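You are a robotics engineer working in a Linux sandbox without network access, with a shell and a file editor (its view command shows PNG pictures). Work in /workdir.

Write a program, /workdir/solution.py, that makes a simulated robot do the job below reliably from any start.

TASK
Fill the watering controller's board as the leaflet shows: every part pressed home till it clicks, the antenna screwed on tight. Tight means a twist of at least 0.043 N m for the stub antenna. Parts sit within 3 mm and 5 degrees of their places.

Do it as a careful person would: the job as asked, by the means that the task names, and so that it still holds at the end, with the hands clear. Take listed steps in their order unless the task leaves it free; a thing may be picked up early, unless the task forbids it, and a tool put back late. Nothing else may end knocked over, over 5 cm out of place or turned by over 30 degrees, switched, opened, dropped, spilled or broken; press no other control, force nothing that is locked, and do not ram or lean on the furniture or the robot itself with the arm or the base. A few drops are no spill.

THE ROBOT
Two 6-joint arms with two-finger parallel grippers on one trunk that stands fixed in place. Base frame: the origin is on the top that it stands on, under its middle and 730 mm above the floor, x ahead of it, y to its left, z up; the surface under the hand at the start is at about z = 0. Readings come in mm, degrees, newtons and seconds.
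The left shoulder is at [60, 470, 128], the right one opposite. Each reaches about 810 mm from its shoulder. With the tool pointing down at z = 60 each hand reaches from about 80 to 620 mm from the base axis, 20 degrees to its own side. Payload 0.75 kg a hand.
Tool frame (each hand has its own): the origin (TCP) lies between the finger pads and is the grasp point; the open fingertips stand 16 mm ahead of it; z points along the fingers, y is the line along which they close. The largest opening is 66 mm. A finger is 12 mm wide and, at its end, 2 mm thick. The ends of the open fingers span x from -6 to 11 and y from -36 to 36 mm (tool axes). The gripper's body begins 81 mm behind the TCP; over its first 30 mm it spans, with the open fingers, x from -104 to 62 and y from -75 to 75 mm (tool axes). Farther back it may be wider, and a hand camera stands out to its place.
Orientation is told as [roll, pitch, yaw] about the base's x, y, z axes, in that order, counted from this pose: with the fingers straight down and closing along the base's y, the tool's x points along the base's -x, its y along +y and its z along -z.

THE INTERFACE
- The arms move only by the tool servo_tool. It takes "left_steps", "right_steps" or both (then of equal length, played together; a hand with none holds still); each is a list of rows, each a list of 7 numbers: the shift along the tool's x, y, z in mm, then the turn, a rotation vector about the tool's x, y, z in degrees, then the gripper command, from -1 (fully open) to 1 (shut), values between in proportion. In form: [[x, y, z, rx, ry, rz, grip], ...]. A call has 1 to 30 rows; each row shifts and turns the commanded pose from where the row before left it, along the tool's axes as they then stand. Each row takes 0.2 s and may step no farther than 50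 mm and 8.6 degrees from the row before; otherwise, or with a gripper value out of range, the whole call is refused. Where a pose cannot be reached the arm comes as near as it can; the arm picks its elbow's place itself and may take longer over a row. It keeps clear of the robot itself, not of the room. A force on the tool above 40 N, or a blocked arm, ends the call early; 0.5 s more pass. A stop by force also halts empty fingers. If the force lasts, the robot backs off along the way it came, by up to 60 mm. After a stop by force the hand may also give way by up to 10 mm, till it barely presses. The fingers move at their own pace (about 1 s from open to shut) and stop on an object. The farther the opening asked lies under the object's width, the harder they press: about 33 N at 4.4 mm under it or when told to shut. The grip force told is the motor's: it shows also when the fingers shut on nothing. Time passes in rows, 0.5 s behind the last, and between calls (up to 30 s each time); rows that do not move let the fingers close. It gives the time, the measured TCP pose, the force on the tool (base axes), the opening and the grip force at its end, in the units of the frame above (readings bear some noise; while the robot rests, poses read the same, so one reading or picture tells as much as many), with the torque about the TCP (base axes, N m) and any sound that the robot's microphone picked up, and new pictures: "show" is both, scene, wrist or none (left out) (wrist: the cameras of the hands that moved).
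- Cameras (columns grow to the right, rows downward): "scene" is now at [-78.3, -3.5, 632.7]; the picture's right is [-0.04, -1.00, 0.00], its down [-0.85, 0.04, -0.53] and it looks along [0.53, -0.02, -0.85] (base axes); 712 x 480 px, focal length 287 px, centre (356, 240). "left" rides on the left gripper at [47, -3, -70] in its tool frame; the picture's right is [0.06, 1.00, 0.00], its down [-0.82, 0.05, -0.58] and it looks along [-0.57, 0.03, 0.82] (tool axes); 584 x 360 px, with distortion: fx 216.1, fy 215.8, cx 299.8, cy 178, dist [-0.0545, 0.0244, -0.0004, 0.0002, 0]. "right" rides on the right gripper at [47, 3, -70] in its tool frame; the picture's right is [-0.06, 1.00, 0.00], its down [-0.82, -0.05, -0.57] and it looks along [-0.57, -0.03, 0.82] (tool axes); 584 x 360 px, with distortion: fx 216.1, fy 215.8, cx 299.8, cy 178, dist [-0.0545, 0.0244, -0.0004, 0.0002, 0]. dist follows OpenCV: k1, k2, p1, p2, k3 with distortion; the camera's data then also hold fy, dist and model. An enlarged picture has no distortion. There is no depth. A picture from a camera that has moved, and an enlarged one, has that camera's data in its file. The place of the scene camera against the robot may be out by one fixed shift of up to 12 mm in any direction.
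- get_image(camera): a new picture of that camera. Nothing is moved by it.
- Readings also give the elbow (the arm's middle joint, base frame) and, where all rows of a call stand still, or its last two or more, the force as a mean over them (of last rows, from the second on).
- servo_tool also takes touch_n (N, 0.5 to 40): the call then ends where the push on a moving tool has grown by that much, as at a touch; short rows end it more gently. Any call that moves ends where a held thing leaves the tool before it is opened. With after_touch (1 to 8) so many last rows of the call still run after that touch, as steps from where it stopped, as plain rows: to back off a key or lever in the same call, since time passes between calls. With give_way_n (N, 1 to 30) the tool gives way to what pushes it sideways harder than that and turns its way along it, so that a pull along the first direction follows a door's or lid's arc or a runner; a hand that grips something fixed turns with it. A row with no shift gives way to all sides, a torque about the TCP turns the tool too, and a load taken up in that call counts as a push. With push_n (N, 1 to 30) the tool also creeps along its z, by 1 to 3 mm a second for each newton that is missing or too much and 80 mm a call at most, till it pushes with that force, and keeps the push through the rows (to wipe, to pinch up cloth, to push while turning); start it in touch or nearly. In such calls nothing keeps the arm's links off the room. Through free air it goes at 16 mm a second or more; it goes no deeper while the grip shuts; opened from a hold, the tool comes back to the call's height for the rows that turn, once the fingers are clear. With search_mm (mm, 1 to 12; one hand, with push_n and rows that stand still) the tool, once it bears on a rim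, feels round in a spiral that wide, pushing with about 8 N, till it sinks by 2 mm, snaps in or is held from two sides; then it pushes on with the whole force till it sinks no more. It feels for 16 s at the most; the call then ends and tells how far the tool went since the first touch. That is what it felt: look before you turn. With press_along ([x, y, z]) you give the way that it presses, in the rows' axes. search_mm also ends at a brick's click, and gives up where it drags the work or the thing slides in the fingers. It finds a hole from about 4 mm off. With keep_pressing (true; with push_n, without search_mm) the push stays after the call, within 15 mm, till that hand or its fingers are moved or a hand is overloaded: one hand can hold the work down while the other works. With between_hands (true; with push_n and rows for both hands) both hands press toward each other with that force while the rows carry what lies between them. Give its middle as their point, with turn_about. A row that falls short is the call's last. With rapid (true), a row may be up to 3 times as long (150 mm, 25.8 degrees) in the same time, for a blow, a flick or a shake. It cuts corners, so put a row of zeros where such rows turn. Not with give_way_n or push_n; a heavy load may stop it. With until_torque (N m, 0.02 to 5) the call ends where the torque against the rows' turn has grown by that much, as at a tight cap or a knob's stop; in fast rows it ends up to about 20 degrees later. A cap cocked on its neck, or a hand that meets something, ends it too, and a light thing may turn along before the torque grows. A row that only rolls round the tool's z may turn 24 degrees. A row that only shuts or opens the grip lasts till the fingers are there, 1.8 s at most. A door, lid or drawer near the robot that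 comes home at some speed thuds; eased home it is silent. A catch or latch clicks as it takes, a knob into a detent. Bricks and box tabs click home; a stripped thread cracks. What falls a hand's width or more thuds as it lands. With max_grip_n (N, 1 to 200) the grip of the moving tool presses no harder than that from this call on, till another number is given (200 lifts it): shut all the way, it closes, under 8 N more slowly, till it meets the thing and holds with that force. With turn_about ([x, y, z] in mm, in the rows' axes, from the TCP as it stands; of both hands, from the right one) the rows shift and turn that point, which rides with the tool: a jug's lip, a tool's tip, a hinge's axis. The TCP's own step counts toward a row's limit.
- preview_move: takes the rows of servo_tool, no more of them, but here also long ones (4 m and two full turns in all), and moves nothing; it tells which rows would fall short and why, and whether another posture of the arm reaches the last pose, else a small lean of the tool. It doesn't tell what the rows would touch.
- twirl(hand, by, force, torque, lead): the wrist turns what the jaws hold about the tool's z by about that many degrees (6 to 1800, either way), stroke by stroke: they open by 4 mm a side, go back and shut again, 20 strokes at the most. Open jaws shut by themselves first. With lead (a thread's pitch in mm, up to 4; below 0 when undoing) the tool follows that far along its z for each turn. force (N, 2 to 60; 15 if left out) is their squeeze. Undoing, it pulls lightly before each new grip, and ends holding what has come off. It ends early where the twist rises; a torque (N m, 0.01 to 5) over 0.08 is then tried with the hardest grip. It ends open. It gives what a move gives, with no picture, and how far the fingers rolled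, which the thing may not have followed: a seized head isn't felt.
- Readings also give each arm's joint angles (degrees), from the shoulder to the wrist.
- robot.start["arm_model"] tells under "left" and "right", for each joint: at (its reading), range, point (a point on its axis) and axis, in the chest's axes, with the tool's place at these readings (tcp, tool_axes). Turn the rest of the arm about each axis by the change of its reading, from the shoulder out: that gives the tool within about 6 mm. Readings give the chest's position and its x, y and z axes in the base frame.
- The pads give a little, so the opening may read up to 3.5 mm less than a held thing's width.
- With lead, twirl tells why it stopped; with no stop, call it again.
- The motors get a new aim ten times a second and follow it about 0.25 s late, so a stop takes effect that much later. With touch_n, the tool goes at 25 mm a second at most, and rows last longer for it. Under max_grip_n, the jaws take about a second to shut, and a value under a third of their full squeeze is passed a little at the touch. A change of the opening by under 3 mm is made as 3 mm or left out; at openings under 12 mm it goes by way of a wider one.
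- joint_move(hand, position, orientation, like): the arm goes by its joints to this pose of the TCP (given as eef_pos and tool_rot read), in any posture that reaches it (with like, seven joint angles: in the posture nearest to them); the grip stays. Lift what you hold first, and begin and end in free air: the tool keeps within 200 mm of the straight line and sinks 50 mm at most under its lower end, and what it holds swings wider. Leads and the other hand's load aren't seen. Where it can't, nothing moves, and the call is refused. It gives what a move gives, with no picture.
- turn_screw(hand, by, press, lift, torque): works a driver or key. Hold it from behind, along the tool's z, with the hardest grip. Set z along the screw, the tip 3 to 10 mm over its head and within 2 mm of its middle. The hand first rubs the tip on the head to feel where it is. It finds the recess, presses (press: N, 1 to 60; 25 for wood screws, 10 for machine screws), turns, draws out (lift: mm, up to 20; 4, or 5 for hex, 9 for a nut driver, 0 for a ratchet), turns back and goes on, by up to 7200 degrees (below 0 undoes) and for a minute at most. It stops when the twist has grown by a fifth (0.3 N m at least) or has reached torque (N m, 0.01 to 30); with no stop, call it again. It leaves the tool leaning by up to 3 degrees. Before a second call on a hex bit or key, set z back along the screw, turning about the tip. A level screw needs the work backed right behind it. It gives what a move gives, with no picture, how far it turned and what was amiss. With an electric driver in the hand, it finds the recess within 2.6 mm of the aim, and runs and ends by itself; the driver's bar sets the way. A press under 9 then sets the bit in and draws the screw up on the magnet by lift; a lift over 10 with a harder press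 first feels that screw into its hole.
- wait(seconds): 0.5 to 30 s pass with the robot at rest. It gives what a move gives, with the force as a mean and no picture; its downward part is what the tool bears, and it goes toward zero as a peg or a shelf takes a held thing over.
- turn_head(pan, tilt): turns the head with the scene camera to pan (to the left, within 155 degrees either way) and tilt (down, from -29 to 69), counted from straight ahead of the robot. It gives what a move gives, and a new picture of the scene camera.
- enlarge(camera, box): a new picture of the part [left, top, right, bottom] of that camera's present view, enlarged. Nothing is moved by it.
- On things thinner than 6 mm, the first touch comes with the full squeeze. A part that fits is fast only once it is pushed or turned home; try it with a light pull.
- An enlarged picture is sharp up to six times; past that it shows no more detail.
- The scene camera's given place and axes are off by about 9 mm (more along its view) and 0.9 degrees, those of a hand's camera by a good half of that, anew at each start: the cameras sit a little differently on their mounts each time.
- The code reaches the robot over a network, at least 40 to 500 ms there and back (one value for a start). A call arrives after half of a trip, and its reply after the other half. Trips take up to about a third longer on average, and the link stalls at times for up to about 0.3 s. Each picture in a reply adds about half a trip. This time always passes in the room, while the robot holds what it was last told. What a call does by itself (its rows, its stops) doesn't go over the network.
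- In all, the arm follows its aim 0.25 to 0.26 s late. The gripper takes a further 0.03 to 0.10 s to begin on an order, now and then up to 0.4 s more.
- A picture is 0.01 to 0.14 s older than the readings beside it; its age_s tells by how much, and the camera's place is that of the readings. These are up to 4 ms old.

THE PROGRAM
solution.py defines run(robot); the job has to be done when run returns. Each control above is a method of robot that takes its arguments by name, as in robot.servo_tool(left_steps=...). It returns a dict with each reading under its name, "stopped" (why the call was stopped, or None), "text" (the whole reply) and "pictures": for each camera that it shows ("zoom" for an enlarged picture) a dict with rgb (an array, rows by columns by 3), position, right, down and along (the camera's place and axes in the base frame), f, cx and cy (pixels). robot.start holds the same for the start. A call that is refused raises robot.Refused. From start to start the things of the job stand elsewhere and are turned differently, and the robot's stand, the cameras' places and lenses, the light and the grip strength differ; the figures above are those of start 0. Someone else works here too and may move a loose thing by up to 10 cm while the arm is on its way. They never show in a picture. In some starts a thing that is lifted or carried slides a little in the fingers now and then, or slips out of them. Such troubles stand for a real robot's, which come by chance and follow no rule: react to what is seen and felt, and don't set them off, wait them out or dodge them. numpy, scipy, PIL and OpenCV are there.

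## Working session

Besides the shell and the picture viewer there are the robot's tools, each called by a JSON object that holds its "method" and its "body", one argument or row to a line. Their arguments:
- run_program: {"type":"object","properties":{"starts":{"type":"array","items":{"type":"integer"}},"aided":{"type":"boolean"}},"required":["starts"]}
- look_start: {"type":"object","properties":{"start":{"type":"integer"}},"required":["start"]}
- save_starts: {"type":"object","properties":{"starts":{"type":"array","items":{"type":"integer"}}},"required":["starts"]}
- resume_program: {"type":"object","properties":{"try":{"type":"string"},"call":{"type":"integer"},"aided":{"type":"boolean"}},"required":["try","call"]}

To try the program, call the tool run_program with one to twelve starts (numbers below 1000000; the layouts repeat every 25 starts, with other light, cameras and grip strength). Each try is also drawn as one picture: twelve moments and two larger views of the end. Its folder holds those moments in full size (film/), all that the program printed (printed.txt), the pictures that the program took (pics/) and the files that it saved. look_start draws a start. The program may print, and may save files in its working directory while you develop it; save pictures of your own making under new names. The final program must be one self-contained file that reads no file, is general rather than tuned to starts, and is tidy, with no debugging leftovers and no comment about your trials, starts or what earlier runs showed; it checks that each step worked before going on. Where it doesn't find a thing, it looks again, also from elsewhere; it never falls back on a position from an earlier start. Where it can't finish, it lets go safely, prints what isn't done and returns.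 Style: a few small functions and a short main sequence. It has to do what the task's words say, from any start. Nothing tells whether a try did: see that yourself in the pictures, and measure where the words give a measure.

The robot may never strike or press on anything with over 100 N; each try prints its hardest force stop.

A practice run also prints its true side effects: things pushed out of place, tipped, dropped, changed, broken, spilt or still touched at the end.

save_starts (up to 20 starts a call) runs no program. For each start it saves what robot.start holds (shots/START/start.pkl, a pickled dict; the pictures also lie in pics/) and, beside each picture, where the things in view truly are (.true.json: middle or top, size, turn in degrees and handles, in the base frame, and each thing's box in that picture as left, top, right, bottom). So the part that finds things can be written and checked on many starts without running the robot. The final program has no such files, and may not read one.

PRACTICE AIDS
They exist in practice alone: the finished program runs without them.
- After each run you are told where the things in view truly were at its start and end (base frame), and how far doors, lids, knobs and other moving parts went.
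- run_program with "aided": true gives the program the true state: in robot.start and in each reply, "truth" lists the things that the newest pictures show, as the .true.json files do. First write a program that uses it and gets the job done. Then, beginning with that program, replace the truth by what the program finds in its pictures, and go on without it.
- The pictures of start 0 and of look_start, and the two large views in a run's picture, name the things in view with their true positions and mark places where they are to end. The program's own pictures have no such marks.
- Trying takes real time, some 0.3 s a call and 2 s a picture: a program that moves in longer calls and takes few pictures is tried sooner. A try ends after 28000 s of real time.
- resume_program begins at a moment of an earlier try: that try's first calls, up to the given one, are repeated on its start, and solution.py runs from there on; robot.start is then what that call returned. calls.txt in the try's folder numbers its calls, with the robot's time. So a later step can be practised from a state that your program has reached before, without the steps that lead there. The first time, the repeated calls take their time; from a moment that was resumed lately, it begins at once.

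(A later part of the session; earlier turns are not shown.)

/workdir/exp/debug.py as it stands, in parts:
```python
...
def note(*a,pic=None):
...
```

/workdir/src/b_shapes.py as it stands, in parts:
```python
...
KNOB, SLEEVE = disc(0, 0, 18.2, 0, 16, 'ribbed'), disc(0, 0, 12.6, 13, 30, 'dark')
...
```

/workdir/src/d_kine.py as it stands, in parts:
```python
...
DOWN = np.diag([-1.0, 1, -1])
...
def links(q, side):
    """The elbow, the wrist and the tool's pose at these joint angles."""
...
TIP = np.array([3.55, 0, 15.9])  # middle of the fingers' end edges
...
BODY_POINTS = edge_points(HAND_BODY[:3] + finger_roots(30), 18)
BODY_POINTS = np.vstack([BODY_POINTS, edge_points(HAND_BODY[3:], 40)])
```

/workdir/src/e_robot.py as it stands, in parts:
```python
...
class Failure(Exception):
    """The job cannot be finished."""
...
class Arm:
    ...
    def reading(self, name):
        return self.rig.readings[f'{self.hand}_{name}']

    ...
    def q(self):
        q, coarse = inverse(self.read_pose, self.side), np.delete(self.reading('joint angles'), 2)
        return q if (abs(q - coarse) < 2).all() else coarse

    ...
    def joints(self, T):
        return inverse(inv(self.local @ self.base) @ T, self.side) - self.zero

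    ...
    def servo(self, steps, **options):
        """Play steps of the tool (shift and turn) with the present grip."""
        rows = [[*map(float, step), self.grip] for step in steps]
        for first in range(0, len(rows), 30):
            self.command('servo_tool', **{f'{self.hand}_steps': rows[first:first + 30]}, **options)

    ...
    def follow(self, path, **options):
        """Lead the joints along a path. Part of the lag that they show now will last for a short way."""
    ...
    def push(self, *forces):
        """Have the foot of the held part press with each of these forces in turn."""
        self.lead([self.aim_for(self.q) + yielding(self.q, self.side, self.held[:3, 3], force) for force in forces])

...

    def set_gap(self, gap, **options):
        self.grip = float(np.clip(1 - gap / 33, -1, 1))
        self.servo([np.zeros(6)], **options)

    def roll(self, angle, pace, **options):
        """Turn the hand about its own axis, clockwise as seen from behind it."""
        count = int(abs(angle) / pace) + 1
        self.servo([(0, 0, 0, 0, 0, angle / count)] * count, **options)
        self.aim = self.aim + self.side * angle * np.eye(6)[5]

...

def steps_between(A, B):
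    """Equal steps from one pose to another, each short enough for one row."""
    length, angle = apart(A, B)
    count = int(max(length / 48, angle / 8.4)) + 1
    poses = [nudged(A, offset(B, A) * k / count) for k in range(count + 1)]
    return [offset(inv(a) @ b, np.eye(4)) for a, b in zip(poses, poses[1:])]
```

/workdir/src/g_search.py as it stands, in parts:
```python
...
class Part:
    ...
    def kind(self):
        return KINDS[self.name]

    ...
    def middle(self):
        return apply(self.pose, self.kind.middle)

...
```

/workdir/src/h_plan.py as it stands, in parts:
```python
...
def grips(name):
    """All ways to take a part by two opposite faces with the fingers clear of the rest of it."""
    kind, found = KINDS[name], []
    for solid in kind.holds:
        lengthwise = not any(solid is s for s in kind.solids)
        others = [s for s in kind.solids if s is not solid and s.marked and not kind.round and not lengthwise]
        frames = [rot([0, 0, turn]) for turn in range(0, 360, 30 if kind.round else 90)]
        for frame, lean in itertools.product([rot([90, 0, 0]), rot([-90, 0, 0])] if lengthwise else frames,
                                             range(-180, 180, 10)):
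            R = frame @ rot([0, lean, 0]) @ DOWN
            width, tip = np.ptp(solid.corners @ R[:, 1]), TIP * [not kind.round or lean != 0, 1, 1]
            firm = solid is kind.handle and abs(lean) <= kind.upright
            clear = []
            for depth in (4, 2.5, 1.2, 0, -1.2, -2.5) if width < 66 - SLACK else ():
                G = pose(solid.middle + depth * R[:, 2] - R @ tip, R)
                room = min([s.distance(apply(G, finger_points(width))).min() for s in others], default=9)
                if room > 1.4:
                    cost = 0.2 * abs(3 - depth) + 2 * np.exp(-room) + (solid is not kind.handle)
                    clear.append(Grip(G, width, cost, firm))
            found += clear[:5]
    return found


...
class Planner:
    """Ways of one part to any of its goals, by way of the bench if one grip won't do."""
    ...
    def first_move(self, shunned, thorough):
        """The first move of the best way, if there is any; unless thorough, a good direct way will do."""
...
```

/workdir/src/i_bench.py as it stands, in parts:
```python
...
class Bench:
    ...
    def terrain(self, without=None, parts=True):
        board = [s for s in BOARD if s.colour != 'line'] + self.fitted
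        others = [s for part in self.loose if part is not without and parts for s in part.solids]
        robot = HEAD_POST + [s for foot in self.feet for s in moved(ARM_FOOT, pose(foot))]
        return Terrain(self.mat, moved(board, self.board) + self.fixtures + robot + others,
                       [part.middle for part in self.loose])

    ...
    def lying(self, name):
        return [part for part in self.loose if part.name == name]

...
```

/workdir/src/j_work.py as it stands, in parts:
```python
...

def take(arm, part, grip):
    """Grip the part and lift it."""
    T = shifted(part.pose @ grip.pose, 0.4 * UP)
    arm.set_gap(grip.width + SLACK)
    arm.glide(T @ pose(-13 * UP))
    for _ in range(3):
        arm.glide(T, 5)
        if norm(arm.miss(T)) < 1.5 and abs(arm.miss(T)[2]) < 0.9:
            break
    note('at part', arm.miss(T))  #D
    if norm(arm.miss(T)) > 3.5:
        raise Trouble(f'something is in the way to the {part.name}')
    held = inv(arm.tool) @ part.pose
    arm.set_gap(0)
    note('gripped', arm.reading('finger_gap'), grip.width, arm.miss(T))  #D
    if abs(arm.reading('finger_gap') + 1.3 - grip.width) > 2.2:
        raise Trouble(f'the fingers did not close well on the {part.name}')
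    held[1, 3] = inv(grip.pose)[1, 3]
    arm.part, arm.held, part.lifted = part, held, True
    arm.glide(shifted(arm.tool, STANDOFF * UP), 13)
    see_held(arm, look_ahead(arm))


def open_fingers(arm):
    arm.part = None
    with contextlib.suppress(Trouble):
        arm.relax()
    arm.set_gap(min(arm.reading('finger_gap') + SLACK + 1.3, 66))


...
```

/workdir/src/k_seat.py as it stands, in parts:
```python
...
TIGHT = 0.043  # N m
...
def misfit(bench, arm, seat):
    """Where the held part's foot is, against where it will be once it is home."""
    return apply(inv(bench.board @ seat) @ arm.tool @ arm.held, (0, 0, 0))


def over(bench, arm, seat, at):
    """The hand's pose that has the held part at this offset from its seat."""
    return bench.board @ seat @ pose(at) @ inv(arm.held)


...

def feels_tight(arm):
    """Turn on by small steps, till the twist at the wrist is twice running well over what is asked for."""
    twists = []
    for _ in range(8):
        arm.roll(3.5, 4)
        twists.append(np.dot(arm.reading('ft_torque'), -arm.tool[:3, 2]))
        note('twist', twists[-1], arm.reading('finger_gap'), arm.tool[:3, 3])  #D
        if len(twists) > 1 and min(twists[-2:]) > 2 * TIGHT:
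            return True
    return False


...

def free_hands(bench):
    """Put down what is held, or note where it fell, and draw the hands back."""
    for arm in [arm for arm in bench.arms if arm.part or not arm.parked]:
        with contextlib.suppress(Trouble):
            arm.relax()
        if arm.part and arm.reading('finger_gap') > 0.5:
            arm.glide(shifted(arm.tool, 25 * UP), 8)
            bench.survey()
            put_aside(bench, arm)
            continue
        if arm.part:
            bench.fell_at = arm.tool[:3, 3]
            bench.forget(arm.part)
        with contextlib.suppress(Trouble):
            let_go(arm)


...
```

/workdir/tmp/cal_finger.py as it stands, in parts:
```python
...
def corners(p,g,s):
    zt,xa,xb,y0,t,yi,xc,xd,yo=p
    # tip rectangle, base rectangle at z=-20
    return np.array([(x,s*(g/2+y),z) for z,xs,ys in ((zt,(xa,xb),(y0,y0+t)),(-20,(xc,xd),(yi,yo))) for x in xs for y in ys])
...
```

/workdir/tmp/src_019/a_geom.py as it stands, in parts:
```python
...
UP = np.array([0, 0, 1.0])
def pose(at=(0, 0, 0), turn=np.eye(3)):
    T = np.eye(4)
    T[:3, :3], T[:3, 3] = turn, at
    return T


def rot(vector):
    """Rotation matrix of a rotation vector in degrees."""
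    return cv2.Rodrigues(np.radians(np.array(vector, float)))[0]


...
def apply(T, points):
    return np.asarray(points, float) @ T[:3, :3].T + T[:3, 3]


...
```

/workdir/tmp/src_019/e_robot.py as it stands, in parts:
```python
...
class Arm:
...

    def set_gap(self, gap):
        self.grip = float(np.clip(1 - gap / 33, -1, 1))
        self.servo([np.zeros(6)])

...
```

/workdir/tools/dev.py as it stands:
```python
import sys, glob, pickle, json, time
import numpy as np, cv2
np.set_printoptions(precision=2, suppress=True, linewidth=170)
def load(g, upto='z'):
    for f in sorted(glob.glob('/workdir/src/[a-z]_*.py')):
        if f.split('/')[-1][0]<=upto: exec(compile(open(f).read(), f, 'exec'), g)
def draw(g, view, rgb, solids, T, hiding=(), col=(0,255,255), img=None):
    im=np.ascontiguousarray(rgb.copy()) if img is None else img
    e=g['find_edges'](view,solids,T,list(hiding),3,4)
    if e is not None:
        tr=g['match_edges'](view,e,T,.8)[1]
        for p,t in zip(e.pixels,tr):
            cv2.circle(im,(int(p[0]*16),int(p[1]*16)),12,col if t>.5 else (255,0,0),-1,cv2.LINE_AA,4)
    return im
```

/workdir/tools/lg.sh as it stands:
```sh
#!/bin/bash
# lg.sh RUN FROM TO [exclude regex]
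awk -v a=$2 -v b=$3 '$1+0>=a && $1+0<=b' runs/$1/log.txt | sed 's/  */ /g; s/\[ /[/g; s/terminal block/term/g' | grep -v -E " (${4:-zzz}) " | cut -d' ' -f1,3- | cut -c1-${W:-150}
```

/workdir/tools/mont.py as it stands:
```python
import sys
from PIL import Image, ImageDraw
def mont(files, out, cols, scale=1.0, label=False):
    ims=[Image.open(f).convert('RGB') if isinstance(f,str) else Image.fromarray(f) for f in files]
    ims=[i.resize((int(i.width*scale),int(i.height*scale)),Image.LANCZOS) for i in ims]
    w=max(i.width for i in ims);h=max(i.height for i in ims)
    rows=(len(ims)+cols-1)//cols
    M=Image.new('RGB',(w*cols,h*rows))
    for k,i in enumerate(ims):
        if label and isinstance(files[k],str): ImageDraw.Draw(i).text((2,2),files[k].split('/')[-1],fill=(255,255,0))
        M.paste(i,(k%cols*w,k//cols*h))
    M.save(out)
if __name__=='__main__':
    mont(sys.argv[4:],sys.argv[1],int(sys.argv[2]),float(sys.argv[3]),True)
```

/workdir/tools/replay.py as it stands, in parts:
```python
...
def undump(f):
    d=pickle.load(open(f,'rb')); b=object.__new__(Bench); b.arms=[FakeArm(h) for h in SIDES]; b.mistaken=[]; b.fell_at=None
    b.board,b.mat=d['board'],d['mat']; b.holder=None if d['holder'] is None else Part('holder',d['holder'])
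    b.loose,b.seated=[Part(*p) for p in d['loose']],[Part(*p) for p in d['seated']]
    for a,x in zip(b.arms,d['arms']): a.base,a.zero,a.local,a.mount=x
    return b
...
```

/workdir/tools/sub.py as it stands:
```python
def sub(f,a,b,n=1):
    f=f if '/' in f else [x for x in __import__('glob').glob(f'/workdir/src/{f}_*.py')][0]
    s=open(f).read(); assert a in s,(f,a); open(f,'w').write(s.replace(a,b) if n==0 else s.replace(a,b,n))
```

{"method": "run_program", "body": {
  "starts": [3,28,53,80,5,30],
  "aided": true
}}

```text
start 3: the program ran to its end; ended at 258 s after 125 calls; force stops 0; side effects: none; picture: runs/022_start3/film.png
truly, at the start (base frame, mm): carrier board middle [278.0, -15.0, 26.0], turned -90.0 degrees; valve relay middle [304.0, 177.0, 23.0], turned -95.0 degrees; terminal block middle [447.0, 15.0, 17.0], turned 136.0 degrees; valve relay middle [174.0, 241.0, 23.0], turned -27.0 degrees; terminal block middle [460.0, -22.0, 17.0], turned 136.0 degrees; valve relay middle [265.0, 300.0, 23.0], turned 32.0 degrees; terminal block middle [392.0, 195.0, 17.0], turned -9.0 degrees; valve relay middle [446.0, 150.0, 23.0], turned 20.0 degrees; terminal block middle [469.0, -98.0, 17.0], turned 35.0 degrees; power module middle [320.0, -220.0, 23.0], turned 38.0 degrees; wireless board middle [115.0, -219.0, 9.0], turned -136.0 degrees; main controller middle [118.0, 63.0, 9.0], turned 12.0 degrees; timer board middle [137.0, 326.0, 9.0], turned -13.0 degrees; soil sensor board middle [262.0, 373.0, 21.0], turned 60.0 degrees; display module middle [110.0, -299.0, 8.0], turned 20.0 degrees; alarm buzzer middle [269.0, -347.0, 21.0], turned -18.0 degrees
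truly, at the end (base frame, mm): carrier board middle [278.0, -15.0, 26.0], turned -90.0 degrees; valve relay middle [304.0, 177.0, 23.0], turned -95.0 degrees; terminal block middle [447.0, 15.0, 17.0], turned 136.0 degrees; valve relay middle [174.0, 241.0, 23.0], turned -27.0 degrees; terminal block middle [460.0, -22.0, 17.0], turned 136.0 degrees; valve relay middle [265.0, 300.0, 23.0], turned 32.0 degrees; terminal block middle [392.0, 195.0, 17.0], turned -9.0 degrees; valve relay middle [446.0, 150.0, 23.0], turned 20.0 degrees; terminal block middle [469.0, -98.0, 17.0], turned 35.0 degrees; power module middle [320.0, -220.0, 23.0], turned 38.0 degrees; wireless board middle [115.0, -219.0, 9.0], turned -136.0 degrees; main controller middle [118.0, 63.0, 9.0], turned 12.0 degrees; timer board middle [137.0, 326.0, 9.0], turned -13.0 degrees; soil sensor board middle [262.0, 373.0, 21.0], turned 60.0 degrees; display module middle [110.0, -299.0, 8.0], turned 20.0 degrees; alarm buzzer middle [269.0, -347.0, 21.0], turned -18.0 degrees
seated 1 real 418 []

start 28: the program ran to its end; ended at 273 s after 122 calls; force stops 0; side effects: none; picture: runs/022_start28/film.png
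truly, at the start (base frame, mm): carrier board middle [279.0, -15.0, 26.0], turned -90.0 degrees; valve relay middle [303.0, 177.0, 23.0], turned -95.0 degrees; terminal block middle [447.0, 16.0, 17.0], turned 136.0 degrees; valve relay middle [174.0, 241.0, 23.0], turned -27.0 degrees; terminal block middle [460.0, -21.0, 17.0], turned 136.0 degrees; valve relay middle [265.0, 300.0, 23.0], turned 32.0 degrees; terminal block middle [391.0, 195.0, 17.0], turned -9.0 degrees; valve relay middle [446.0, 150.0, 23.0], turned 20.0 degrees; terminal block middle [469.0, -97.0, 17.0], turned 35.0 degrees; power module middle [320.0, -220.0, 23.0], turned 38.0 degrees; wireless board middle [115.0, -219.0, 9.0], turned -136.0 degrees; main controller middle [118.0, 63.0, 9.0], turned 12.0 degrees; timer board middle [137.0, 326.0, 9.0], turned -13.0 degrees; soil sensor board middle [262.0, 373.0, 21.0], turned 60.0 degrees; display module middle [110.0, -299.0, 8.0], turned 20.0 degrees; alarm buzzer middle [269.0, -347.0, 21.0], turned -18.0 degrees
truly, at the end (base frame, mm): carrier board middle [278.0, -15.0, 26.0], turned -90.0 degrees; valve relay middle [303.0, 177.0, 23.0], turned -95.0 degrees; terminal block middle [447.0, 16.0, 17.0], turned 136.0 degrees; valve relay middle [174.0, 241.0, 23.0], turned -27.0 degrees; terminal block middle [460.0, -21.0, 17.0], turned 136.0 degrees; valve relay middle [265.0, 300.0, 23.0], turned 32.0 degrees; terminal block middle [391.0, 195.0, 17.0], turned -9.0 degrees; valve relay middle [446.0, 150.0, 23.0], turned 20.0 degrees; terminal block middle [469.0, -97.0, 17.0], turned 35.0 degrees; power module middle [320.0, -220.0, 23.0], turned 38.0 degrees; wireless board middle [115.0, -219.0, 9.0], turned -136.0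 degrees; main controller middle [118.0, 63.0, 9.0], turned 12.0 degrees; timer board middle [137.0, 326.0, 9.0], turned -13.0 degrees; soil sensor board middle [262.0, 373.0, 21.0], turned 60.0 degrees; display module middle [110.0, -299.0, 8.0], turned 20.0 degrees; alarm buzzer middle [269.0, -347.0, 21.0], turned -18.0 degrees
seated 1 real 427 []

start 53: the program ran to its end; ended at 275 s after 123 calls; force stops 0; side effects: none; picture: runs/022_start53/film.png
truly, at the start (base frame, mm): carrier board middle [279.0, -15.0, 26.0], turned -90.0 degrees; valve relay middle [303.0, 177.0, 23.0], turned -95.0 degrees; terminal block middle [447.0, 16.0, 17.0], turned 136.0 degrees; valve relay middle [174.0, 241.0, 23.0], turned -27.0 degrees; terminal block middle [460.0, -21.0, 17.0], turned 136.0 degrees; valve relay middle [265.0, 300.0, 23.0], turned 32.0 degrees; terminal block middle [391.0, 195.0, 17.0], turned -9.0 degrees; valve relay middle [446.0, 150.0, 23.0], turned 20.0 degrees; terminal block middle [469.0, -97.0, 17.0], turned 35.0 degrees; power module middle [320.0, -220.0, 23.0], turned 38.0 degrees; wireless board middle [115.0, -219.0, 9.0], turned -136.0 degrees; main controller middle [118.0, 63.0, 9.0], turned 12.0 degrees; timer board middle [137.0, 326.0, 9.0], turned -13.0 degrees; soil sensor board middle [262.0, 373.0, 21.0], turned 60.0 degrees; display module middle [110.0, -299.0, 8.0], turned 20.0 degrees; alarm buzzer middle [269.0, -347.0, 21.0], turned -18.0 degrees
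truly, at the end (base frame, mm): carrier board middle [278.0, -15.0, 26.0], turned -90.0 degrees; valve relay middle [303.0, 177.0, 23.0], turned -95.0 degrees; terminal block middle [447.0, 16.0, 17.0], turned 136.0 degrees; valve relay middle [174.0, 241.0, 23.0], turned -27.0 degrees; terminal block middle [460.0, -21.0, 17.0], turned 136.0 degrees; valve relay middle [265.0, 300.0, 23.0], turned 32.0 degrees; terminal block middle [391.0, 195.0, 17.0], turned -9.0 degrees; valve relay middle [446.0, 150.0, 23.0], turned 20.0 degrees; terminal block middle [469.0, -97.0, 17.0], turned 35.0 degrees; power module middle [320.0, -220.0, 23.0], turned 38.0 degrees; wireless board middle [115.0, -219.0, 9.0], turned -136.0 degrees; main controller middle [118.0, 63.0, 9.0], turned 12.0 degrees; timer board middle [137.0, 326.0, 9.0], turned -13.0 degrees; soil sensor board middle [262.0, 373.0, 21.0], turned 60.0 degrees; display module middle [110.0, -299.0, 8.0], turned 20.0 degrees; alarm buzzer middle [269.0, -347.0, 21.0], turned -18.0 degrees
seated 1 real 424 []

start 80: the program ran to its end; ended at 274 s after 120 calls; force stops 0; side effects: none; picture: runs/022_start80/film.png
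truly, at the start (base frame, mm): carrier board middle [328.0, -65.0, 26.0], turned -90.0 degrees; valve relay middle [409.0, 116.0, 23.0], turned -50.0 degrees; terminal block middle [497.0, 36.0, 17.0], turned -178.0 degrees; valve relay middle [324.0, 189.0, 23.0], turned -97.0 degrees; terminal block middle [488.0, -4.0, 17.0], turned -135.0 degrees; valve relay middle [271.0, 138.0, 23.0], turned -82.0 degrees; terminal block middle [519.0, -174.0, 17.0], turned -171.0 degrees; valve relay middle [475.0, 127.0, 23.0], turned 153.0 degrees; terminal block middle [449.0, -131.0, 17.0], turned 99.0 degrees; power module middle [368.0, -277.0, 23.0], turned -28.0 degrees; wireless board middle [358.0, -347.0, 20.0], turned -159.0 degrees; main controller middle [156.0, 15.0, 9.0], turned -97.0 degrees; timer board middle [210.0, 190.0, 15.0], turned 54.0 degrees; soil sensor board middle [343.0, 353.0, 10.0], turned -73.0 degrees; display module middle [167.0, -327.0, 8.0], turned -8.0 degrees; alarm buzzer middle [189.0, -271.0, 9.0], turned -27.0 degrees
truly, at the end (base frame, mm): carrier board middle [328.0, -65.0, 26.0], turned -90.0 degrees; valve relay middle [409.0, 116.0, 23.0], turned -50.0 degrees; terminal block middle [497.0, 36.0, 17.0], turned -178.0 degrees; valve relay middle [324.0, 189.0, 23.0], turned -97.0 degrees; terminal block middle [488.0, -4.0, 17.0], turned -135.0 degrees; valve relay middle [271.0, 138.0, 23.0], turned -82.0 degrees; terminal block middle [519.0, -174.0, 17.0], turned -171.0 degrees; valve relay middle [475.0, 127.0, 23.0], turned 153.0 degrees; terminal block middle [449.0, -131.0, 17.0], turned 99.0 degrees; power module middle [368.0, -277.0, 23.0], turned -28.0 degrees; wireless board middle [358.0, -347.0, 20.0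], turned -159.0 degrees; main controller middle [156.0, 15.0, 9.0], turned -97.0 degrees; timer board middle [210.0, 190.0, 15.0], turned 54.0 degrees; soil sensor board middle [343.0, 353.0, 10.0], turned -73.0 degrees; display module middle [167.0, -327.0, 8.0], turned -8.0 degrees; alarm buzzer middle [189.0, -271.0, 9.0], turned -27.0 degrees
seated 1 real 479 []

start 5: the program ran to its end; ended at 249 s after 123 calls; force stops 0; side effects: none; picture: runs/022_start5/film.png
truly, at the start (base frame, mm): carrier board middle [328.0, -65.0, 26.0], turned -90.0 degrees; valve relay middle [409.0, 116.0, 23.0], turned -50.0 degrees; terminal block middle [497.0, 36.0, 17.0], turned -178.0 degrees; valve relay middle [324.0, 189.0, 23.0], turned -97.0 degrees; terminal block middle [488.0, -4.0, 17.0], turned -135.0 degrees; valve relay middle [271.0, 138.0, 23.0], turned -82.0 degrees; terminal block middle [519.0, -174.0, 17.0], turned -171.0 degrees; valve relay middle [475.0, 127.0, 23.0], turned 153.0 degrees; terminal block middle [449.0, -131.0, 17.0], turned 99.0 degrees; power module middle [368.0, -277.0, 23.0], turned -28.0 degrees; wireless board middle [358.0, -347.0, 20.0], turned -159.0 degrees; main controller middle [156.0, 15.0, 9.0], turned -97.0 degrees; timer board middle [210.0, 190.0, 15.0], turned 54.0 degrees; soil sensor board middle [343.0, 353.0, 10.0], turned -73.0 degrees; display module middle [167.0, -327.0, 8.0], turned -8.0 degrees; alarm buzzer middle [189.0, -271.0, 9.0], turned -27.0 degrees
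truly, at the end (base frame, mm): carrier board middle [328.0, -66.0, 26.0], turned -90.0 degrees; valve relay middle [409.0, 116.0, 23.0], turned -50.0 degrees; terminal block middle [497.0, 36.0, 17.0], turned -178.0 degrees; valve relay middle [324.0, 189.0, 23.0], turned -97.0 degrees; terminal block middle [488.0, -4.0, 17.0], turned -135.0 degrees; valve relay middle [271.0, 138.0, 23.0], turned -82.0 degrees; terminal block middle [519.0, -174.0, 17.0], turned -171.0 degrees; valve relay middle [475.0, 127.0, 23.0], turned 153.0 degrees; terminal block middle [449.0, -131.0, 17.0], turned 99.0 degrees; power module middle [368.0, -277.0, 23.0], turned -28.0 degrees; wireless board middle [358.0, -347.0, 20.0], turned -159.0 degrees; main controller middle [156.0, 15.0, 9.0], turned -97.0 degrees; timer board middle [210.0, 190.0, 15.0], turned 54.0 degrees; soil sensor board middle [343.0, 353.0, 10.0], turned -73.0 degrees; display module middle [167.0, -327.0, 8.0], turned -8.0 degrees; alarm buzzer middle [189.0, -271.0, 9.0], turned -27.0 degrees
seated 1 real 460 []

start 30: the program ran to its end; ended at 304 s after 131 calls; force stops 0; side effects: none; picture: runs/022_start30/film.png
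truly, at the start (base frame, mm): carrier board middle [329.0, -65.0, 26.0], turned -90.0 degrees; valve relay middle [409.0, 116.0, 23.0], turned -50.0 degrees; terminal block middle [497.0, 36.0, 17.0], turned -178.0 degrees; valve relay middle [324.0, 189.0, 23.0], turned -97.0 degrees; terminal block middle [488.0, -3.0, 17.0], turned -135.0 degrees; valve relay middle [271.0, 138.0, 23.0], turned -82.0 degrees; terminal block middle [519.0, -174.0, 17.0], turned -171.0 degrees; valve relay middle [475.0, 127.0, 23.0], turned 153.0 degrees; terminal block middle [449.0, -130.0, 17.0], turned 99.0 degrees; power module middle [368.0, -277.0, 23.0], turned -28.0 degrees; wireless board middle [358.0, -347.0, 20.0], turned -159.0 degrees; main controller middle [156.0, 15.0, 9.0], turned -96.0 degrees; timer board middle [210.0, 190.0, 15.0], turned 54.0 degrees; soil sensor board middle [343.0, 353.0, 10.0], turned -73.0 degrees; display module middle [167.0, -327.0, 8.0], turned -8.0 degrees; alarm buzzer middle [189.0, -271.0, 9.0], turned -27.0 degrees
truly, at the end (base frame, mm): carrier board middle [332.0, -62.0, 26.0], turned -88.0 degrees; valve relay middle [409.0, 116.0, 23.0], turned -50.0 degrees; terminal block middle [497.0, 36.0, 17.0], turned -178.0 degrees; valve relay middle [324.0, 189.0, 23.0], turned -97.0 degrees; terminal block middle [488.0, -3.0, 17.0], turned -135.0 degrees; valve relay middle [271.0, 138.0, 23.0], turned -82.0 degrees; terminal block middle [519.0, -174.0, 17.0], turned -171.0 degrees; valve relay middle [475.0, 127.0, 23.0], turned 153.0 degrees; terminal block middle [449.0, -130.0, 17.0], turned 99.0 degrees; power module middle [368.0, -277.0, 23.0], turned -28.0 degrees; wireless board middle [358.0, -347.0, 20.0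], turned -159.0 degrees; main controller middle [156.0, 15.0, 9.0], turned -96.0 degrees; timer board middle [210.0, 190.0, 15.0], turned 54.0 degrees; soil sensor board middle [343.0, 353.0, 10.0], turned -73.0 degrees; display module middle [167.0, -327.0, 8.0], turned -8.0 degrees; alarm buzzer middle [189.0, -271.0, 9.0], turned -27.0 degrees
seated 1 real 540 []
```

```bash
cd /workdir && for s in 3 5 28 30 53 80; do echo "== $s $(head -1 runs/022_start$s/log.txt)"; awk '/held x/{f=1} f' runs/022_start$s/log.txt | grep -E "shut|stroke|STOP|held x|end" | sed -E 's/^[0-9]+ [0-9]+s //; s/ +/ /g; s/F \[[^]]*\] //' | cut -c1-90; grep more runs/022_start$s/log.txt | awk '{printf "%s ", $4}'; echo; done
```

```text
== 3 0 0s variant 2 200
held x [ 1.9 0.2 36.4]
shut [-0.2 -0.1 -0. ] q6 -161.46 T [-15. 25. -4.] gap 11.50
stroke [-0.3 0.4 -0.5] q6 158.22 T [-17. 15. -4.] gap 11.50
shut [ 0.2 -0.3 1.8] q6 -161.63 T [-37. 13. 0.] gap 11.50
stroke [ 0.8 -0. 1.3] q6 158.18 T [ 9. -4. 0.] gap 11.50
shut [ 0.4 -0.3 1.1] q6 -161.75 T [-36. 11. 8.] gap 11.50
stroke [0.4 0.3 0.2] q6 158.18 T [-14. 11. 2.] gap 11.50
shut [ 0.4 -0.4 1.8] q6 -161.64 T [ -6. -18. 3.] gap 11.50
STOP [-1. 0.9 1.2] q6 -10.25 T [ 18. -31. 1.] gap 11.50
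shut [ 0.5 -0.3 3. ] q6 -161.87 T [-21. 25. -9.] gap 11.50
STOP [-0.4 -0. 3.2] q6 -142.30 T [ -9. -22. -3.] gap 11.30
shut [-1.5 2. 4.9] q6 -161.71 T [ 9. -3. -5.] gap 11.50
end [-1. 2.6 4.8] q6 -148.79 T [-29. 14. 16.] gap 11.50
9.00 17.00 18.00 17.00 12.00 13.00 16.00 
== 5 0 0s variant 2 200
held x [ 1.9 0.1 34.3]
shut [-1.5 -1.1 0.3] q6 -163.05 T [ -1. -11. 3.] gap 11.50
stroke [-1.7 -2.3 -0.7] q6 156.81 T [4. 9. 5.] gap 11.50
shut [-1.5 -1.1 0.4] q6 -163.24 T [ 0. -30. 5.] gap 11.50
stroke [-0.8 -0.9 -0.3] q6 156.91 T [ 3. 28. -1.] gap 11.50
shut [-1.4 -0.8 -0.3] q6 -163.18 T [ 19. -22. 0.] gap 11.50
stroke [-1.2 -1.5 -1.1] q6 157.01 T [15. 1. 2.] gap 11.50
shut [-0.8 -0.8 -0. ] q6 -162.51 T [ 22. -29. 9.] gap 11.50
STOP [-1.1 -1.2 -0.5] q6 -46.62 T [-28. 19. -6.] gap 11.50
shut [ 0.4 -0.4 4. ] q6 -162.99 T [11. -7. 2.] gap 11.50
STOP [ 1. -0.3 4.1] q6 -156.49 T [ 28. -35. -7.] gap 11.50
shut [ 0.1 -0.3 2.6] q6 -162.80 T [1. 2. 0.] gap 11.50
end [-0.1 -1. 2.4] q6 -149.70 T [-8. 33. 10.] gap 11.50
13.00 12.00 9.00 13.00 14.00 17.00 10.00 
== 28 0 0s variant 2 18
held x [ 0.7 0.1 35.3]
shut [0.3 0.4 1.2] q6 -159.43 T [ 21. -32. 9.] gap 11.90
stroke [ 0.1 -0.1 0.5] q6 159.74 T [-27. 19. 5.] gap 11.90
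shut [1.3 0.6 1.9] q6 -160.09 T [-18. 28. -8.] gap 11.90
stroke [0.5 1.1 1.1] q6 160.06 T [-10. 6. 0.] gap 11.90
shut [0.3 0.3 1.6] q6 -159.39 T [-21. 36. -3.] gap 11.90
stroke [0.9 0.5 0.8] q6 159.93 T [-17. 19. 1.] gap 11.90
shut [0.6 0.4 0.8] q6 -159.12 T [-18. 22. -3.] gap 11.90
STOP [0.6 0.5 0.6] q6 10.03 T [ 18. -26. -2.] gap 11.90
shut [0.7 0.6 2.7] q6 -159.78 T [-8. 15. -6.] gap 11.90
STOP [0.8 1. 5. ] q6 -40.86 T [ 5. -18. -5.] gap 11.90
shut [0.1 0.2 3.3] q6 -159.63 T [-2. 14. -3.] gap 11.60
end [0.3 0.4 3.2] q6 -146.82 T [21. 4. 11.] gap 11.60
14.00 14.00 16.00 10.00 11.00 14.00 11.00 
== 30 0 0s variant 2 18
held x [ 1. -0.2 35. ]
shut [ 0.8 -1.3 -1.3] q6 -160.48 T [ 6. -2. 4.] gap 11.80
stroke [ 2.6 -2.3 -1.9] q6 158.74 T [-5. 22. 1.] gap 11.80
shut [ 1.2 -1.2 -1.4] q6 -160.70 T [ 20. -17. -2.] gap 11.80
stroke [ 0.4 -0.7 -2.2] q6 159.08 T [ 26. -12. -5.] gap 11.80
shut [ 0.1 0.6 -1.3] q6 -160.88 T [-5. 10. -2.] gap 11.80
stroke [-0.9 -0.2 -2.3] q6 159.05 T [ 5. 18. -4.] gap 11.80
shut [ 0.8 -0.8 0.1] q6 -160.96 T [ 28. -30. -2.] gap 11.80
stroke [7.2 1.3 0.9] q6 158.99 T [11. -7. 3.] gap 7.70
shut [-0.2 -2.5 -2. ] q6 -160.82 T [-19. 5. 5.] gap 10.60
STOP [-11.6 -10. -0.3] q6 -110.59 T [ 20. -6. -10.] gap 0.00
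shut [-0.5 -1. 0.5] q6 -160.72 T [ 33. -13. -4.] gap 11.80
STOP [-8.9 -7.8 2. ] q6 -118.50 T [-27. 7. 0.] gap 0.00
shut [-1.2 0.4 4.1] q6 -161.03 T [-11. 4. 7.] gap 11.50
end [-2.5 -1.4 3.9] q6 -147.54 T [ 5. 10. 7.] gap 11.10
21.00 25.00 19.00 31.00 3.00 1.00 7.00 
== 53 0 0s variant 3.50 200
held x [ 3. 0. 37.2]
shut [ 0.7 -0.6 0.3] q6 -161.30 T [ 29. -19. 0.] gap 11.50
stroke [ 0.6 -0.6 -0.4] q6 158.08 T [-15. -4. -4.] gap 11.20
shut [ 0.4 -0.3 1.6] q6 -161.88 T [ 6. -27. 3.] gap 11.50
stroke [-0.1 -0.6 0.8] q6 157.83 T [-18. 17. -1.] gap 11.50
shut [-0.2 0.2 2.7] q6 -161.32 T [-22. 5. 3.] gap 11.50
stroke [-0.5 -0. 1.7] q6 158.20 T [-16. 26. -6.] gap 11.50
shut [ 0.3 -0.1 1.7] q6 -162.14 T [ -5. -11. 3.] gap 11.50
STOP [ 0.2 -0.3 1.2] q6 -31.67 T [ 12. -48. -5.] gap 11.20
shut [ 0.3 -0.5 3.1] q6 -161.74 T [ 12. -12. 2.] gap 11.20
STOP [0.2 0. 3.2] q6 -152.39 T [ -4. -36. 0.] gap 11.20
shut [-0.2 0.7 4.4] q6 -161.84 T [-15. 28. 4.] gap 11.50
end [0.1 0.5 4.2] q6 -148.91 T [-34. 8. 28.] gap 11.50
8.00 9.00 11.00 19.00 17.00 14.00 28.00 
== 80 0 0s variant 3.50 18
held x [ 4.3 -0. 35.4]
shut [ 1.9 1.3 -0.9] q6 -158.89 T [-11. 2. 7.] gap 11.90
stroke [ 1.8 2.4 -1.7] q6 160.90 T [-21. 27. 1.] gap 11.90
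shut [0.2 0.5 1.5] q6 -158.36 T [ 15. -23. 5.] gap 11.90
stroke [0.5 0. 0.7] q6 161.08 T [-9. 33. -3.] gap 11.90
shut [ 2. 1.4 -1.9] q6 -158.66 T [ 0. -11. 3.] gap 11.90
stroke [ 2.8 2.3 -2.4] q6 161.24 T [-23. 24. 2.] gap 11.90
shut [ 2.1 1.6 -1.7] q6 -158.11 T [ 25. -23. 5.] gap 11.90
STOP [ 1.7 1.4 -1.3] q6 12.43 T [-31. 16. -4.] gap 11.90
shut [-1.3 0.3 2.3] q6 -158.63 T [-17. 24. -1.] gap 11.90
STOP [1.1 4.3 4.8] q6 -43.36 T [-29. 14. -5.] gap 11.90
shut [-0.9 0.1 2.2] q6 -158.55 T [-19. 19. -2.] gap 11.60
end [-0.6 0.5 2.1] q6 -145.71 T [ 34. -12. 20.] gap 11.60
14.00 16.00 14.00 22.00 22.00 23.00 20.00 
```

```bash
cd /workdir && python - <<'EOF'
exec(open('tools/sub.py').read())
s=open('src/k_seat.py').read()
a=s.index('def feels_tight'); b=s.index('def free_hands')
s=s[:a]+'''def circuit(bench, arm, seat):
    """Postures that take the hand clockwise round the standing antenna, over the wrist's whole range."""
    height = misfit(bench, arm, seat)[2] - 1
    arm.held = pose((TIP[0], 0, arm.held[2, 3]), DOWN)
    ring = [arm.joints(over(bench, arm, seat @ pose(turn=rot(turn * UP)), height * UP)) for turn in range(0, 360, 8)]
    return sorted([q for q in ring if abs(q[5]) < 163], key=lambda q: arm.side * q[5])


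def stroke(arm, ring):
    """Take a new grip and turn; tells how far the hand turned and whether the twist stopped it."""
    open_fingers(arm)
    arm.follow([q for q in ring[::-1] if arm.side * (q[5] - arm.q[5]) < 0] + ring[:1])
    arm.follow(ring[:1])
    arm.set_gap(0)
    twisted = False
    if closed_on(arm, np.ptp(SLEEVE.corners[:, 0])):
        try:
            arm.follow(ring[1:], until_torque=1.6 * TIGHT)
        except Trouble as trouble:
            twisted = 'torque grew' in str(trouble) and closed_on(arm, np.ptp(SLEEVE.corners[:, 0]))
    return abs(arm.q[5] - ring[0][5]), twisted


def screw_on(bench, arm, seat):
    """Turn the antenna down its thread, till the twist stops one stroke and the next one right away."""
    arm.push(-4 * UP)
    ring, total, before = circuit(bench, arm, seat), 0, False
    for _ in range(10):
        with contextlib.suppress(Trouble):
            turned, twisted = stroke(arm, ring)
            note('stroke', turned, twisted, misfit(bench, arm, seat), arm.reading('finger_gap'), arm.reading('ft_torque')[2])  #D
            if before and twisted and turned < 60 and total > 720:
                return
            total, before = total + turned, twisted
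    raise Failure('the antenna does not come tight')


'''+s[b:]
open('src/k_seat.py','w').write(s)
sub('j','''    if abs(arm.reading('finger_gap') + 1.3 - grip.width) > 2.2:''','''    if not closed_on(arm, grip.width):''')
sub('j','''def take(arm, part, grip):''','''def closed_on(arm, width):
    """Whether the opening is that of the fingers' pads pressed onto something so wide."""
    return abs(arm.reading('finger_gap') + 1.3 - width) < 2.2


def take(arm, part, grip):''')
sub('h','''            width, tip = np.ptp(solid.corners @ R[:, 1]), TIP * [not kind.round or lean != 0, 1, 1]
''','''            width = np.ptp(solid.corners @ R[:, 1])
''')
sub('h','R @ tip, R)','R @ TIP, R)')
s=open('src/e_robot.py').read()
a=s.index('    def roll(self'); b=s.index('def steps_between')
s=s[:a].rstrip()+'\n\n\n'+s[b:]
open('src/e_robot.py','w').write(s)
sub('e','''    def set_gap(self, gap, **options):
        self.grip = float(np.clip(1 - gap / 33, -1, 1))
        self.servo([np.zeros(6)], **options)''','''    def set_gap(self, gap):
        self.grip = float(np.clip(1 - gap / 33, -1, 1))
        self.servo([np.zeros(6)])''')
EOF
W=330 tools/lg.sh 020_start62 95 135 "xxxx"; W=330 tools/lg.sh 020_start62 176 192 "xxxx"; W=330 tools/lg.sh 020_start63 256 274 "xxxx"
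```

```text
95 held 0.88 [0.3 -0.1 0.1 0.4 0.1 -0.1] gap 18.80 #11
97 held 0.74 [-0. -0. 0.2 0. -0.1 -0.1] gap 18.80 #12
100 put [0.4 0.3 0.9 0.3 0.2 -0.1] [-0.7 0.2 7.7]
103 ===== term [-68. 72.] [136. 4. 6.]
103 plan left 205 20.00 lean 50.00 40.00 to [407.5 58.2 24. ] 0.00 cost 6.49
107 sight term 0.89 623.76 moved [0.3 -0.2 0.9] 0.37 tilt 89.70 drop 0.75 #13
107 plan left 205 20.00 lean 49.70 40.00 to [407.5 58.2 24. ] 0.00 cost 4.44
109 reply servo_tool left hand out of reach, approached as far as the arm can: row 1 (row 1: the arm would meet the robot's body; short by 14.0 mm and 1.0 degrees)
109 TROUBLE the arm fell short
113 ===== term [-68. 72.] [408.7 -201.3 17.3]
113 plan right 30 20.00 lean 10.00 10.00 to [411.1 -235.3 17.1] 90.00 cost 14.69
118 sight term 0.87 715.77 moved [-0.4 -0.5 -0.6] 0.68 tilt 90.58 drop -0.75 #14
118 plan right 30 20.00 lean 10.58 10.00 to [411.1 -235.3 17.1] 90.00 cost 12.70
122 at part [0.5 -0.4 0.6]
123 gripped 18.80 20.00 [0.6 -0.7 0.8]
125 held 0.88 [0. -0.1 -0.2 0.2 0.1 -0. ] gap 18.80 #15
127 held 0.83 [-0.3 -0. 0.5 0.1 -0.1 0.2] gap 18.80 #16
130 put [-0. 0.5 -1. -0. 0. -0. ] [1.4 0.3 4.9]
133 ===== term [-68. 72.] [402. -230. 17.1]
133 plan right 204 20.00 lean 50.00 40.00 to [407.5 58.2 24. ] 0.00 cost 6.34
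176 wiggled [-0.1 -0.8 1. ] [-0.6 0.4 5.6]
176 peck [0. 0.] [-0.1 -0.8 1. 0. -0.1 0.1] [-0.6 0.4 5.6]
177 reply servo_tool heard: snap
177 push 10 [-0.2 -0.9 -0.1] [3.2 6. 14.1]
177 home [-0.2 -0.9 -0.1 -0.2 0.2 0.1]
180 ===== term [20. 72.] [136.3 3.8 6.1]
180 plan left 204 20.00 lean 49.70 40.00 to [405.6 -29.8 24. ] 0.00 cost 6.95
183 reply servo_tool left hand out of reach, approached as far as the arm can: row 8 (row 8: the arm would meet the robot's body; short by 10.0 mm and 1.0 degrees)
183 TROUBLE the arm fell short
187 ===== term [20. 72.] [136.3 3.8 6.1]
187 plan left 204 20.00 lean 49.70 40.00 to [405.6 -29.8 24. ] 0.00 cost 6.95
190 reply servo_tool left hand out of reach, approached as far as the arm can: row 12 (row 12: the arm would meet the robot's body; short by 5.0 mm and 1.0 degrees)
190 TROUBLE the arm fell short
258 board 0.79 [340.3 -56.2 24.2]
264 found relay [180. 164.1 12.1] 114.56 0.78 605.03
264 ===== relay [20. 26.] [180. 164.1 12.1]
264 plan left 0 19.00 lean 34.56 23.17 to [385.1 169.4 17.5] 56.83 cost 12.38
265 reply servo_tool left hand out of reach, approached as far as the arm can: row 29 (row 29: the arm would meet the robot's body; short by 9.0 mm and 1.0 degrees)
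265 TROUBLE the arm fell short
269 reply servo_tool left hand out of reach, approached as far as the arm can: row 3 (row 3: the arm would meet the robot's body; short by 9.0 mm and 0.0 degrees)
269 ===== relay [20. 26.] [180. 164.1 12.1]
269 plan left 0 19.00 lean 34.56 23.17 to [385.1 169.4 17.5] 56.83 cost 12.38
272 reply servo_tool left hand out of reach, approached as far as the arm can: row 11 (row 11: the arm would meet the robot's body; short by 9.0 mm and 1.0 degrees)
272 TROUBLE the arm fell short
```

```bash
cd /workdir && export OMP_NUM_THREADS=1; cat tools/replay.py | head -60; ls runs/020_start62/bench* runs/020_start63/bench*; ls exp tmp/t_*.py | tr '\n' ' '
```

```text
import sys,os,re; sys.path.insert(0,'/workdir/tools')
from dev import *
from mont import mont
load(globals(),'k')
LOG=[]
def note(*a,pic=None): LOG.append(a)
def tilt_of(T): return float(np.degrees(np.arccos(np.clip(T[2,2],-1,1))))
def pic(f):
    j=json.load(open(f)); j['rgb']=np.ascontiguousarray(cv2.imread(f.replace('.json','.png'))[...,::-1]); return j
class FakeArm(Arm):
    def __init__(s,hand): s.hand,s.side=hand,SIDES[hand]; s.base,s.zero,s.local,s.parked=np.eye(4),np.zeros(6),np.eye(4),True; s.part=s.held=None; s.mount=pose((47,0,-70),np.array([[0,1,0],[-.82,0,-.572],[-.572,0,.82]]).T)
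class FakeRig:
    def __init__(s,run):
        fs=[f for f in sorted(glob.glob(f'/workdir/runs/{run}/pics/*.json'),key=lambda f:int(f.split('/')[-1].split('_')[0]))][:90]
        js=[json.load(open(f)) for f in fs]; keep=[(f,j) for f,j in zip(fs,js) if j['position'][2]>500]
        s.greys={'scene':bench_grey(pic(keep[0][0])['rgb'])}
        k=next(i for i in range(len(keep)) if all('zoom' in f for f,_ in keep[i:i+7]))
        s.q=[f for f,_ in keep[k-1:k+7]]
    def call(s,name,**k): return dict(pictures=dict(scene=pic(s.q.pop(0))))
    def zoom(s,*a): return View(pic(s.q.pop(0)),s.greys['scene'])
def bench_of(run,name='terminal block'):
    b=object.__new__(Bench); b.rig=FakeRig(run); b.arms=[FakeArm(h) for h in SIDES]
    b.camera=b.board=b.mat=b.fell_at=b.holder=None; b.loose,b.seated,b.mistaken=[],[],[]
    for h,x in re.findall(r'calibrated (\w+) \[(.*?)\]',open(f'/workdir/runs/{run}/log.txt').read()):
        x=np.array(x.split(),float); a=b.arms[h=='right']; a.base,a.zero=pose(x[:3]),x[3:9]
    b.survey(name); return b
def dump(b): return dict(board=b.board,mat=b.mat,holder=b.holder and b.holder.pose,loose=[(p.name,p.pose) for p in b.loose],seated=[(p.name,p.pose) for p in b.seated],arms=[(a.base,a.zero,a.local,a.mount) for a in b.arms])
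def undump(f):
    d=pickle.load(open(f,'rb')); b=object.__new__(Bench); b.arms=[FakeArm(h) for h in SIDES]; b.mistaken=[]; b.fell_at=None
    b.board,b.mat=d['board'],d['mat']; b.holder=None if d['holder'] is None else Part('holder',d['holder'])
    b.loose,b.seated=[Part(*p) for p in d['loose']],[Part(*p) for p in d['seated']]
    for a,x in zip(b.arms,d['arms']): a.base,a.zero,a.local,a.mount=x
    return b
def getv(f):
    d=pickle.load(open(f,'rb')); return d,View(dict(d['pic'],rgb=cv2.imdecode(d['pic']['rgb'],1)),d['grey'])
runs/020_start62/bench_109.pkl
runs/020_start62/bench_183.pkl
runs/020_start62/bench_190.pkl
runs/020_start62/bench_197.pkl
runs/020_start62/bench_204.pkl
runs/020_start62/bench_211.pkl
runs/020_start62/bench_218.pkl
runs/020_start62/bench_225.pkl
runs/020_start62/bench_232.pkl
runs/020_start62/bench_49.pkl
runs/020_start63/bench_265.pkl
runs/020_start63/bench_272.pkl
runs/020_start63/bench_279.pkl
runs/020_start63/bench_286.pkl
runs/020_start63/bench_293.pkl
runs/020_start63/bench_300.pkl
runs/020_start63/bench_307.pkl
runs/020_start63/bench_314.pkl
runs/020_start63/bench_49.pkl
tmp/t_behind.py tmp/t_close.py tmp/t_d2.py tmp/t_dbg.py tmp/t_foot.py tmp/t_held.py tmp/t_held2.py tmp/t_k23.py tmp/t_knob.py tmp/t_no.py tmp/t_plan.py tmp/t_plan2.py tmp/t_prev.py tmp/t_search.py tmp/t_servo.py tmp/t_servo2.py tmp/t_spots.py tmp/t_survey.py tmp/t_sv.py tmp/t_tiles.py tmp/t_view.py  exp: collect.py common.py debug.py e15.py e16.py e21.py e22.py goon.py insert1.py press.py r17.py servo.py 
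```

```bash
cd /workdir && export OMP_NUM_THREADS=1; cat > tmp/t_short.py <<'EOF'
exec(open('/workdir/tools/replay.py').read())
np.set_printoptions(precision=0,suppress=True,linewidth=200)
for f,name,place in (('020_start62/bench_109.pkl','terminal block',(-68,72)),('020_start62/bench_183.pkl','terminal block',(20,72)),('020_start63/bench_265.pkl','relay',(20,26))):
    b=undump('/workdir/runs/'+f); p=min(b.lying(name),key=lambda p:p.middle[0])
    pl=Planner(b.arms,b.terrain(p),p,[b.board@pose((*place,0),rot([0,0,t])) for t in p.kind.turns])
    m=pl.first_move(lambda *a:0,False); a=m.arm
    for T in (p.pose@m.grip.pose@pose(-38*UP),p.pose@m.grip.pose):
        q=a.joints(T); e,w,T0=links(q,a.side)
        B=apply(T0,BODY_POINTS); r=norm(B[:,:2],axis=1); k=r.argmin()
        print(f[9:],a.hand,'base',a.base[:3,3],'q',q,'elbow',e,'wrist',w,'tcp',T0[:3,3],'x',T0[:3,0]*100,'nearest',B[k],BODY_POINTS[k])
EOF
python tmp/t_short.py
```

```text
62/bench_109.pkl left base [23. 11.  1.] q [  99.   13.  129. -100.   28.  129.] elbow [ 42. 348. 408.] wrist [ 14. 162. 174.] tcp [86. 27. 46.] x [-35.  54. -77.] nearest [  0.  29. 114.] [-21. -76. -76.]
62/bench_109.pkl left base [23. 11.  1.] q [  95.   19.  124. -107.   26.  135.] elbow [ 45. 314. 391.] wrist [ 28. 137. 149.] tcp [100.   2.  21.] x [-35.  54. -76.] nearest [11. 10. 81.] [-10. -76. -76.]
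62/bench_183.pkl left base [23. 11.  1.] q [  99.   13.  129. -100.   28.  130.] elbow [ 42. 347. 408.] wrist [ 14. 162. 173.] tcp [86. 27. 45.] x [-35.  54. -77.] nearest [  0.  29. 113.] [-21. -76. -76.]
62/bench_183.pkl left base [23. 11.  1.] q [  95.   20.  124. -108.   26.  135.] elbow [ 45. 313. 390.] wrist [ 28. 137. 149.] tcp [100.   2.  20.] x [-35.  54. -76.] nearest [11. 10. 80.] [-10. -76. -76.]
63/bench_265.pkl left base [11.  9. -0.] q [ 93.  20. 105. -30.  78. -44.] elbow [ 52. 310. 389.] wrist [ 41.  66. 215.] tcp [141. 126.  52.] x [70. 42. 58.] nearest [ 11.  14. 221.] [ -39.   30. -235.]
63/bench_265.pkl left base [11.  9. -0.] q [ 90.  22. 110. -32.  71. -43.] elbow [ 59. 302. 384.] wrist [ 58.  79. 183.] tcp [158. 138.  21.] x [70. 41. 58.] nearest [ 29.  27. 190.] [ -39.   30. -235.]
```

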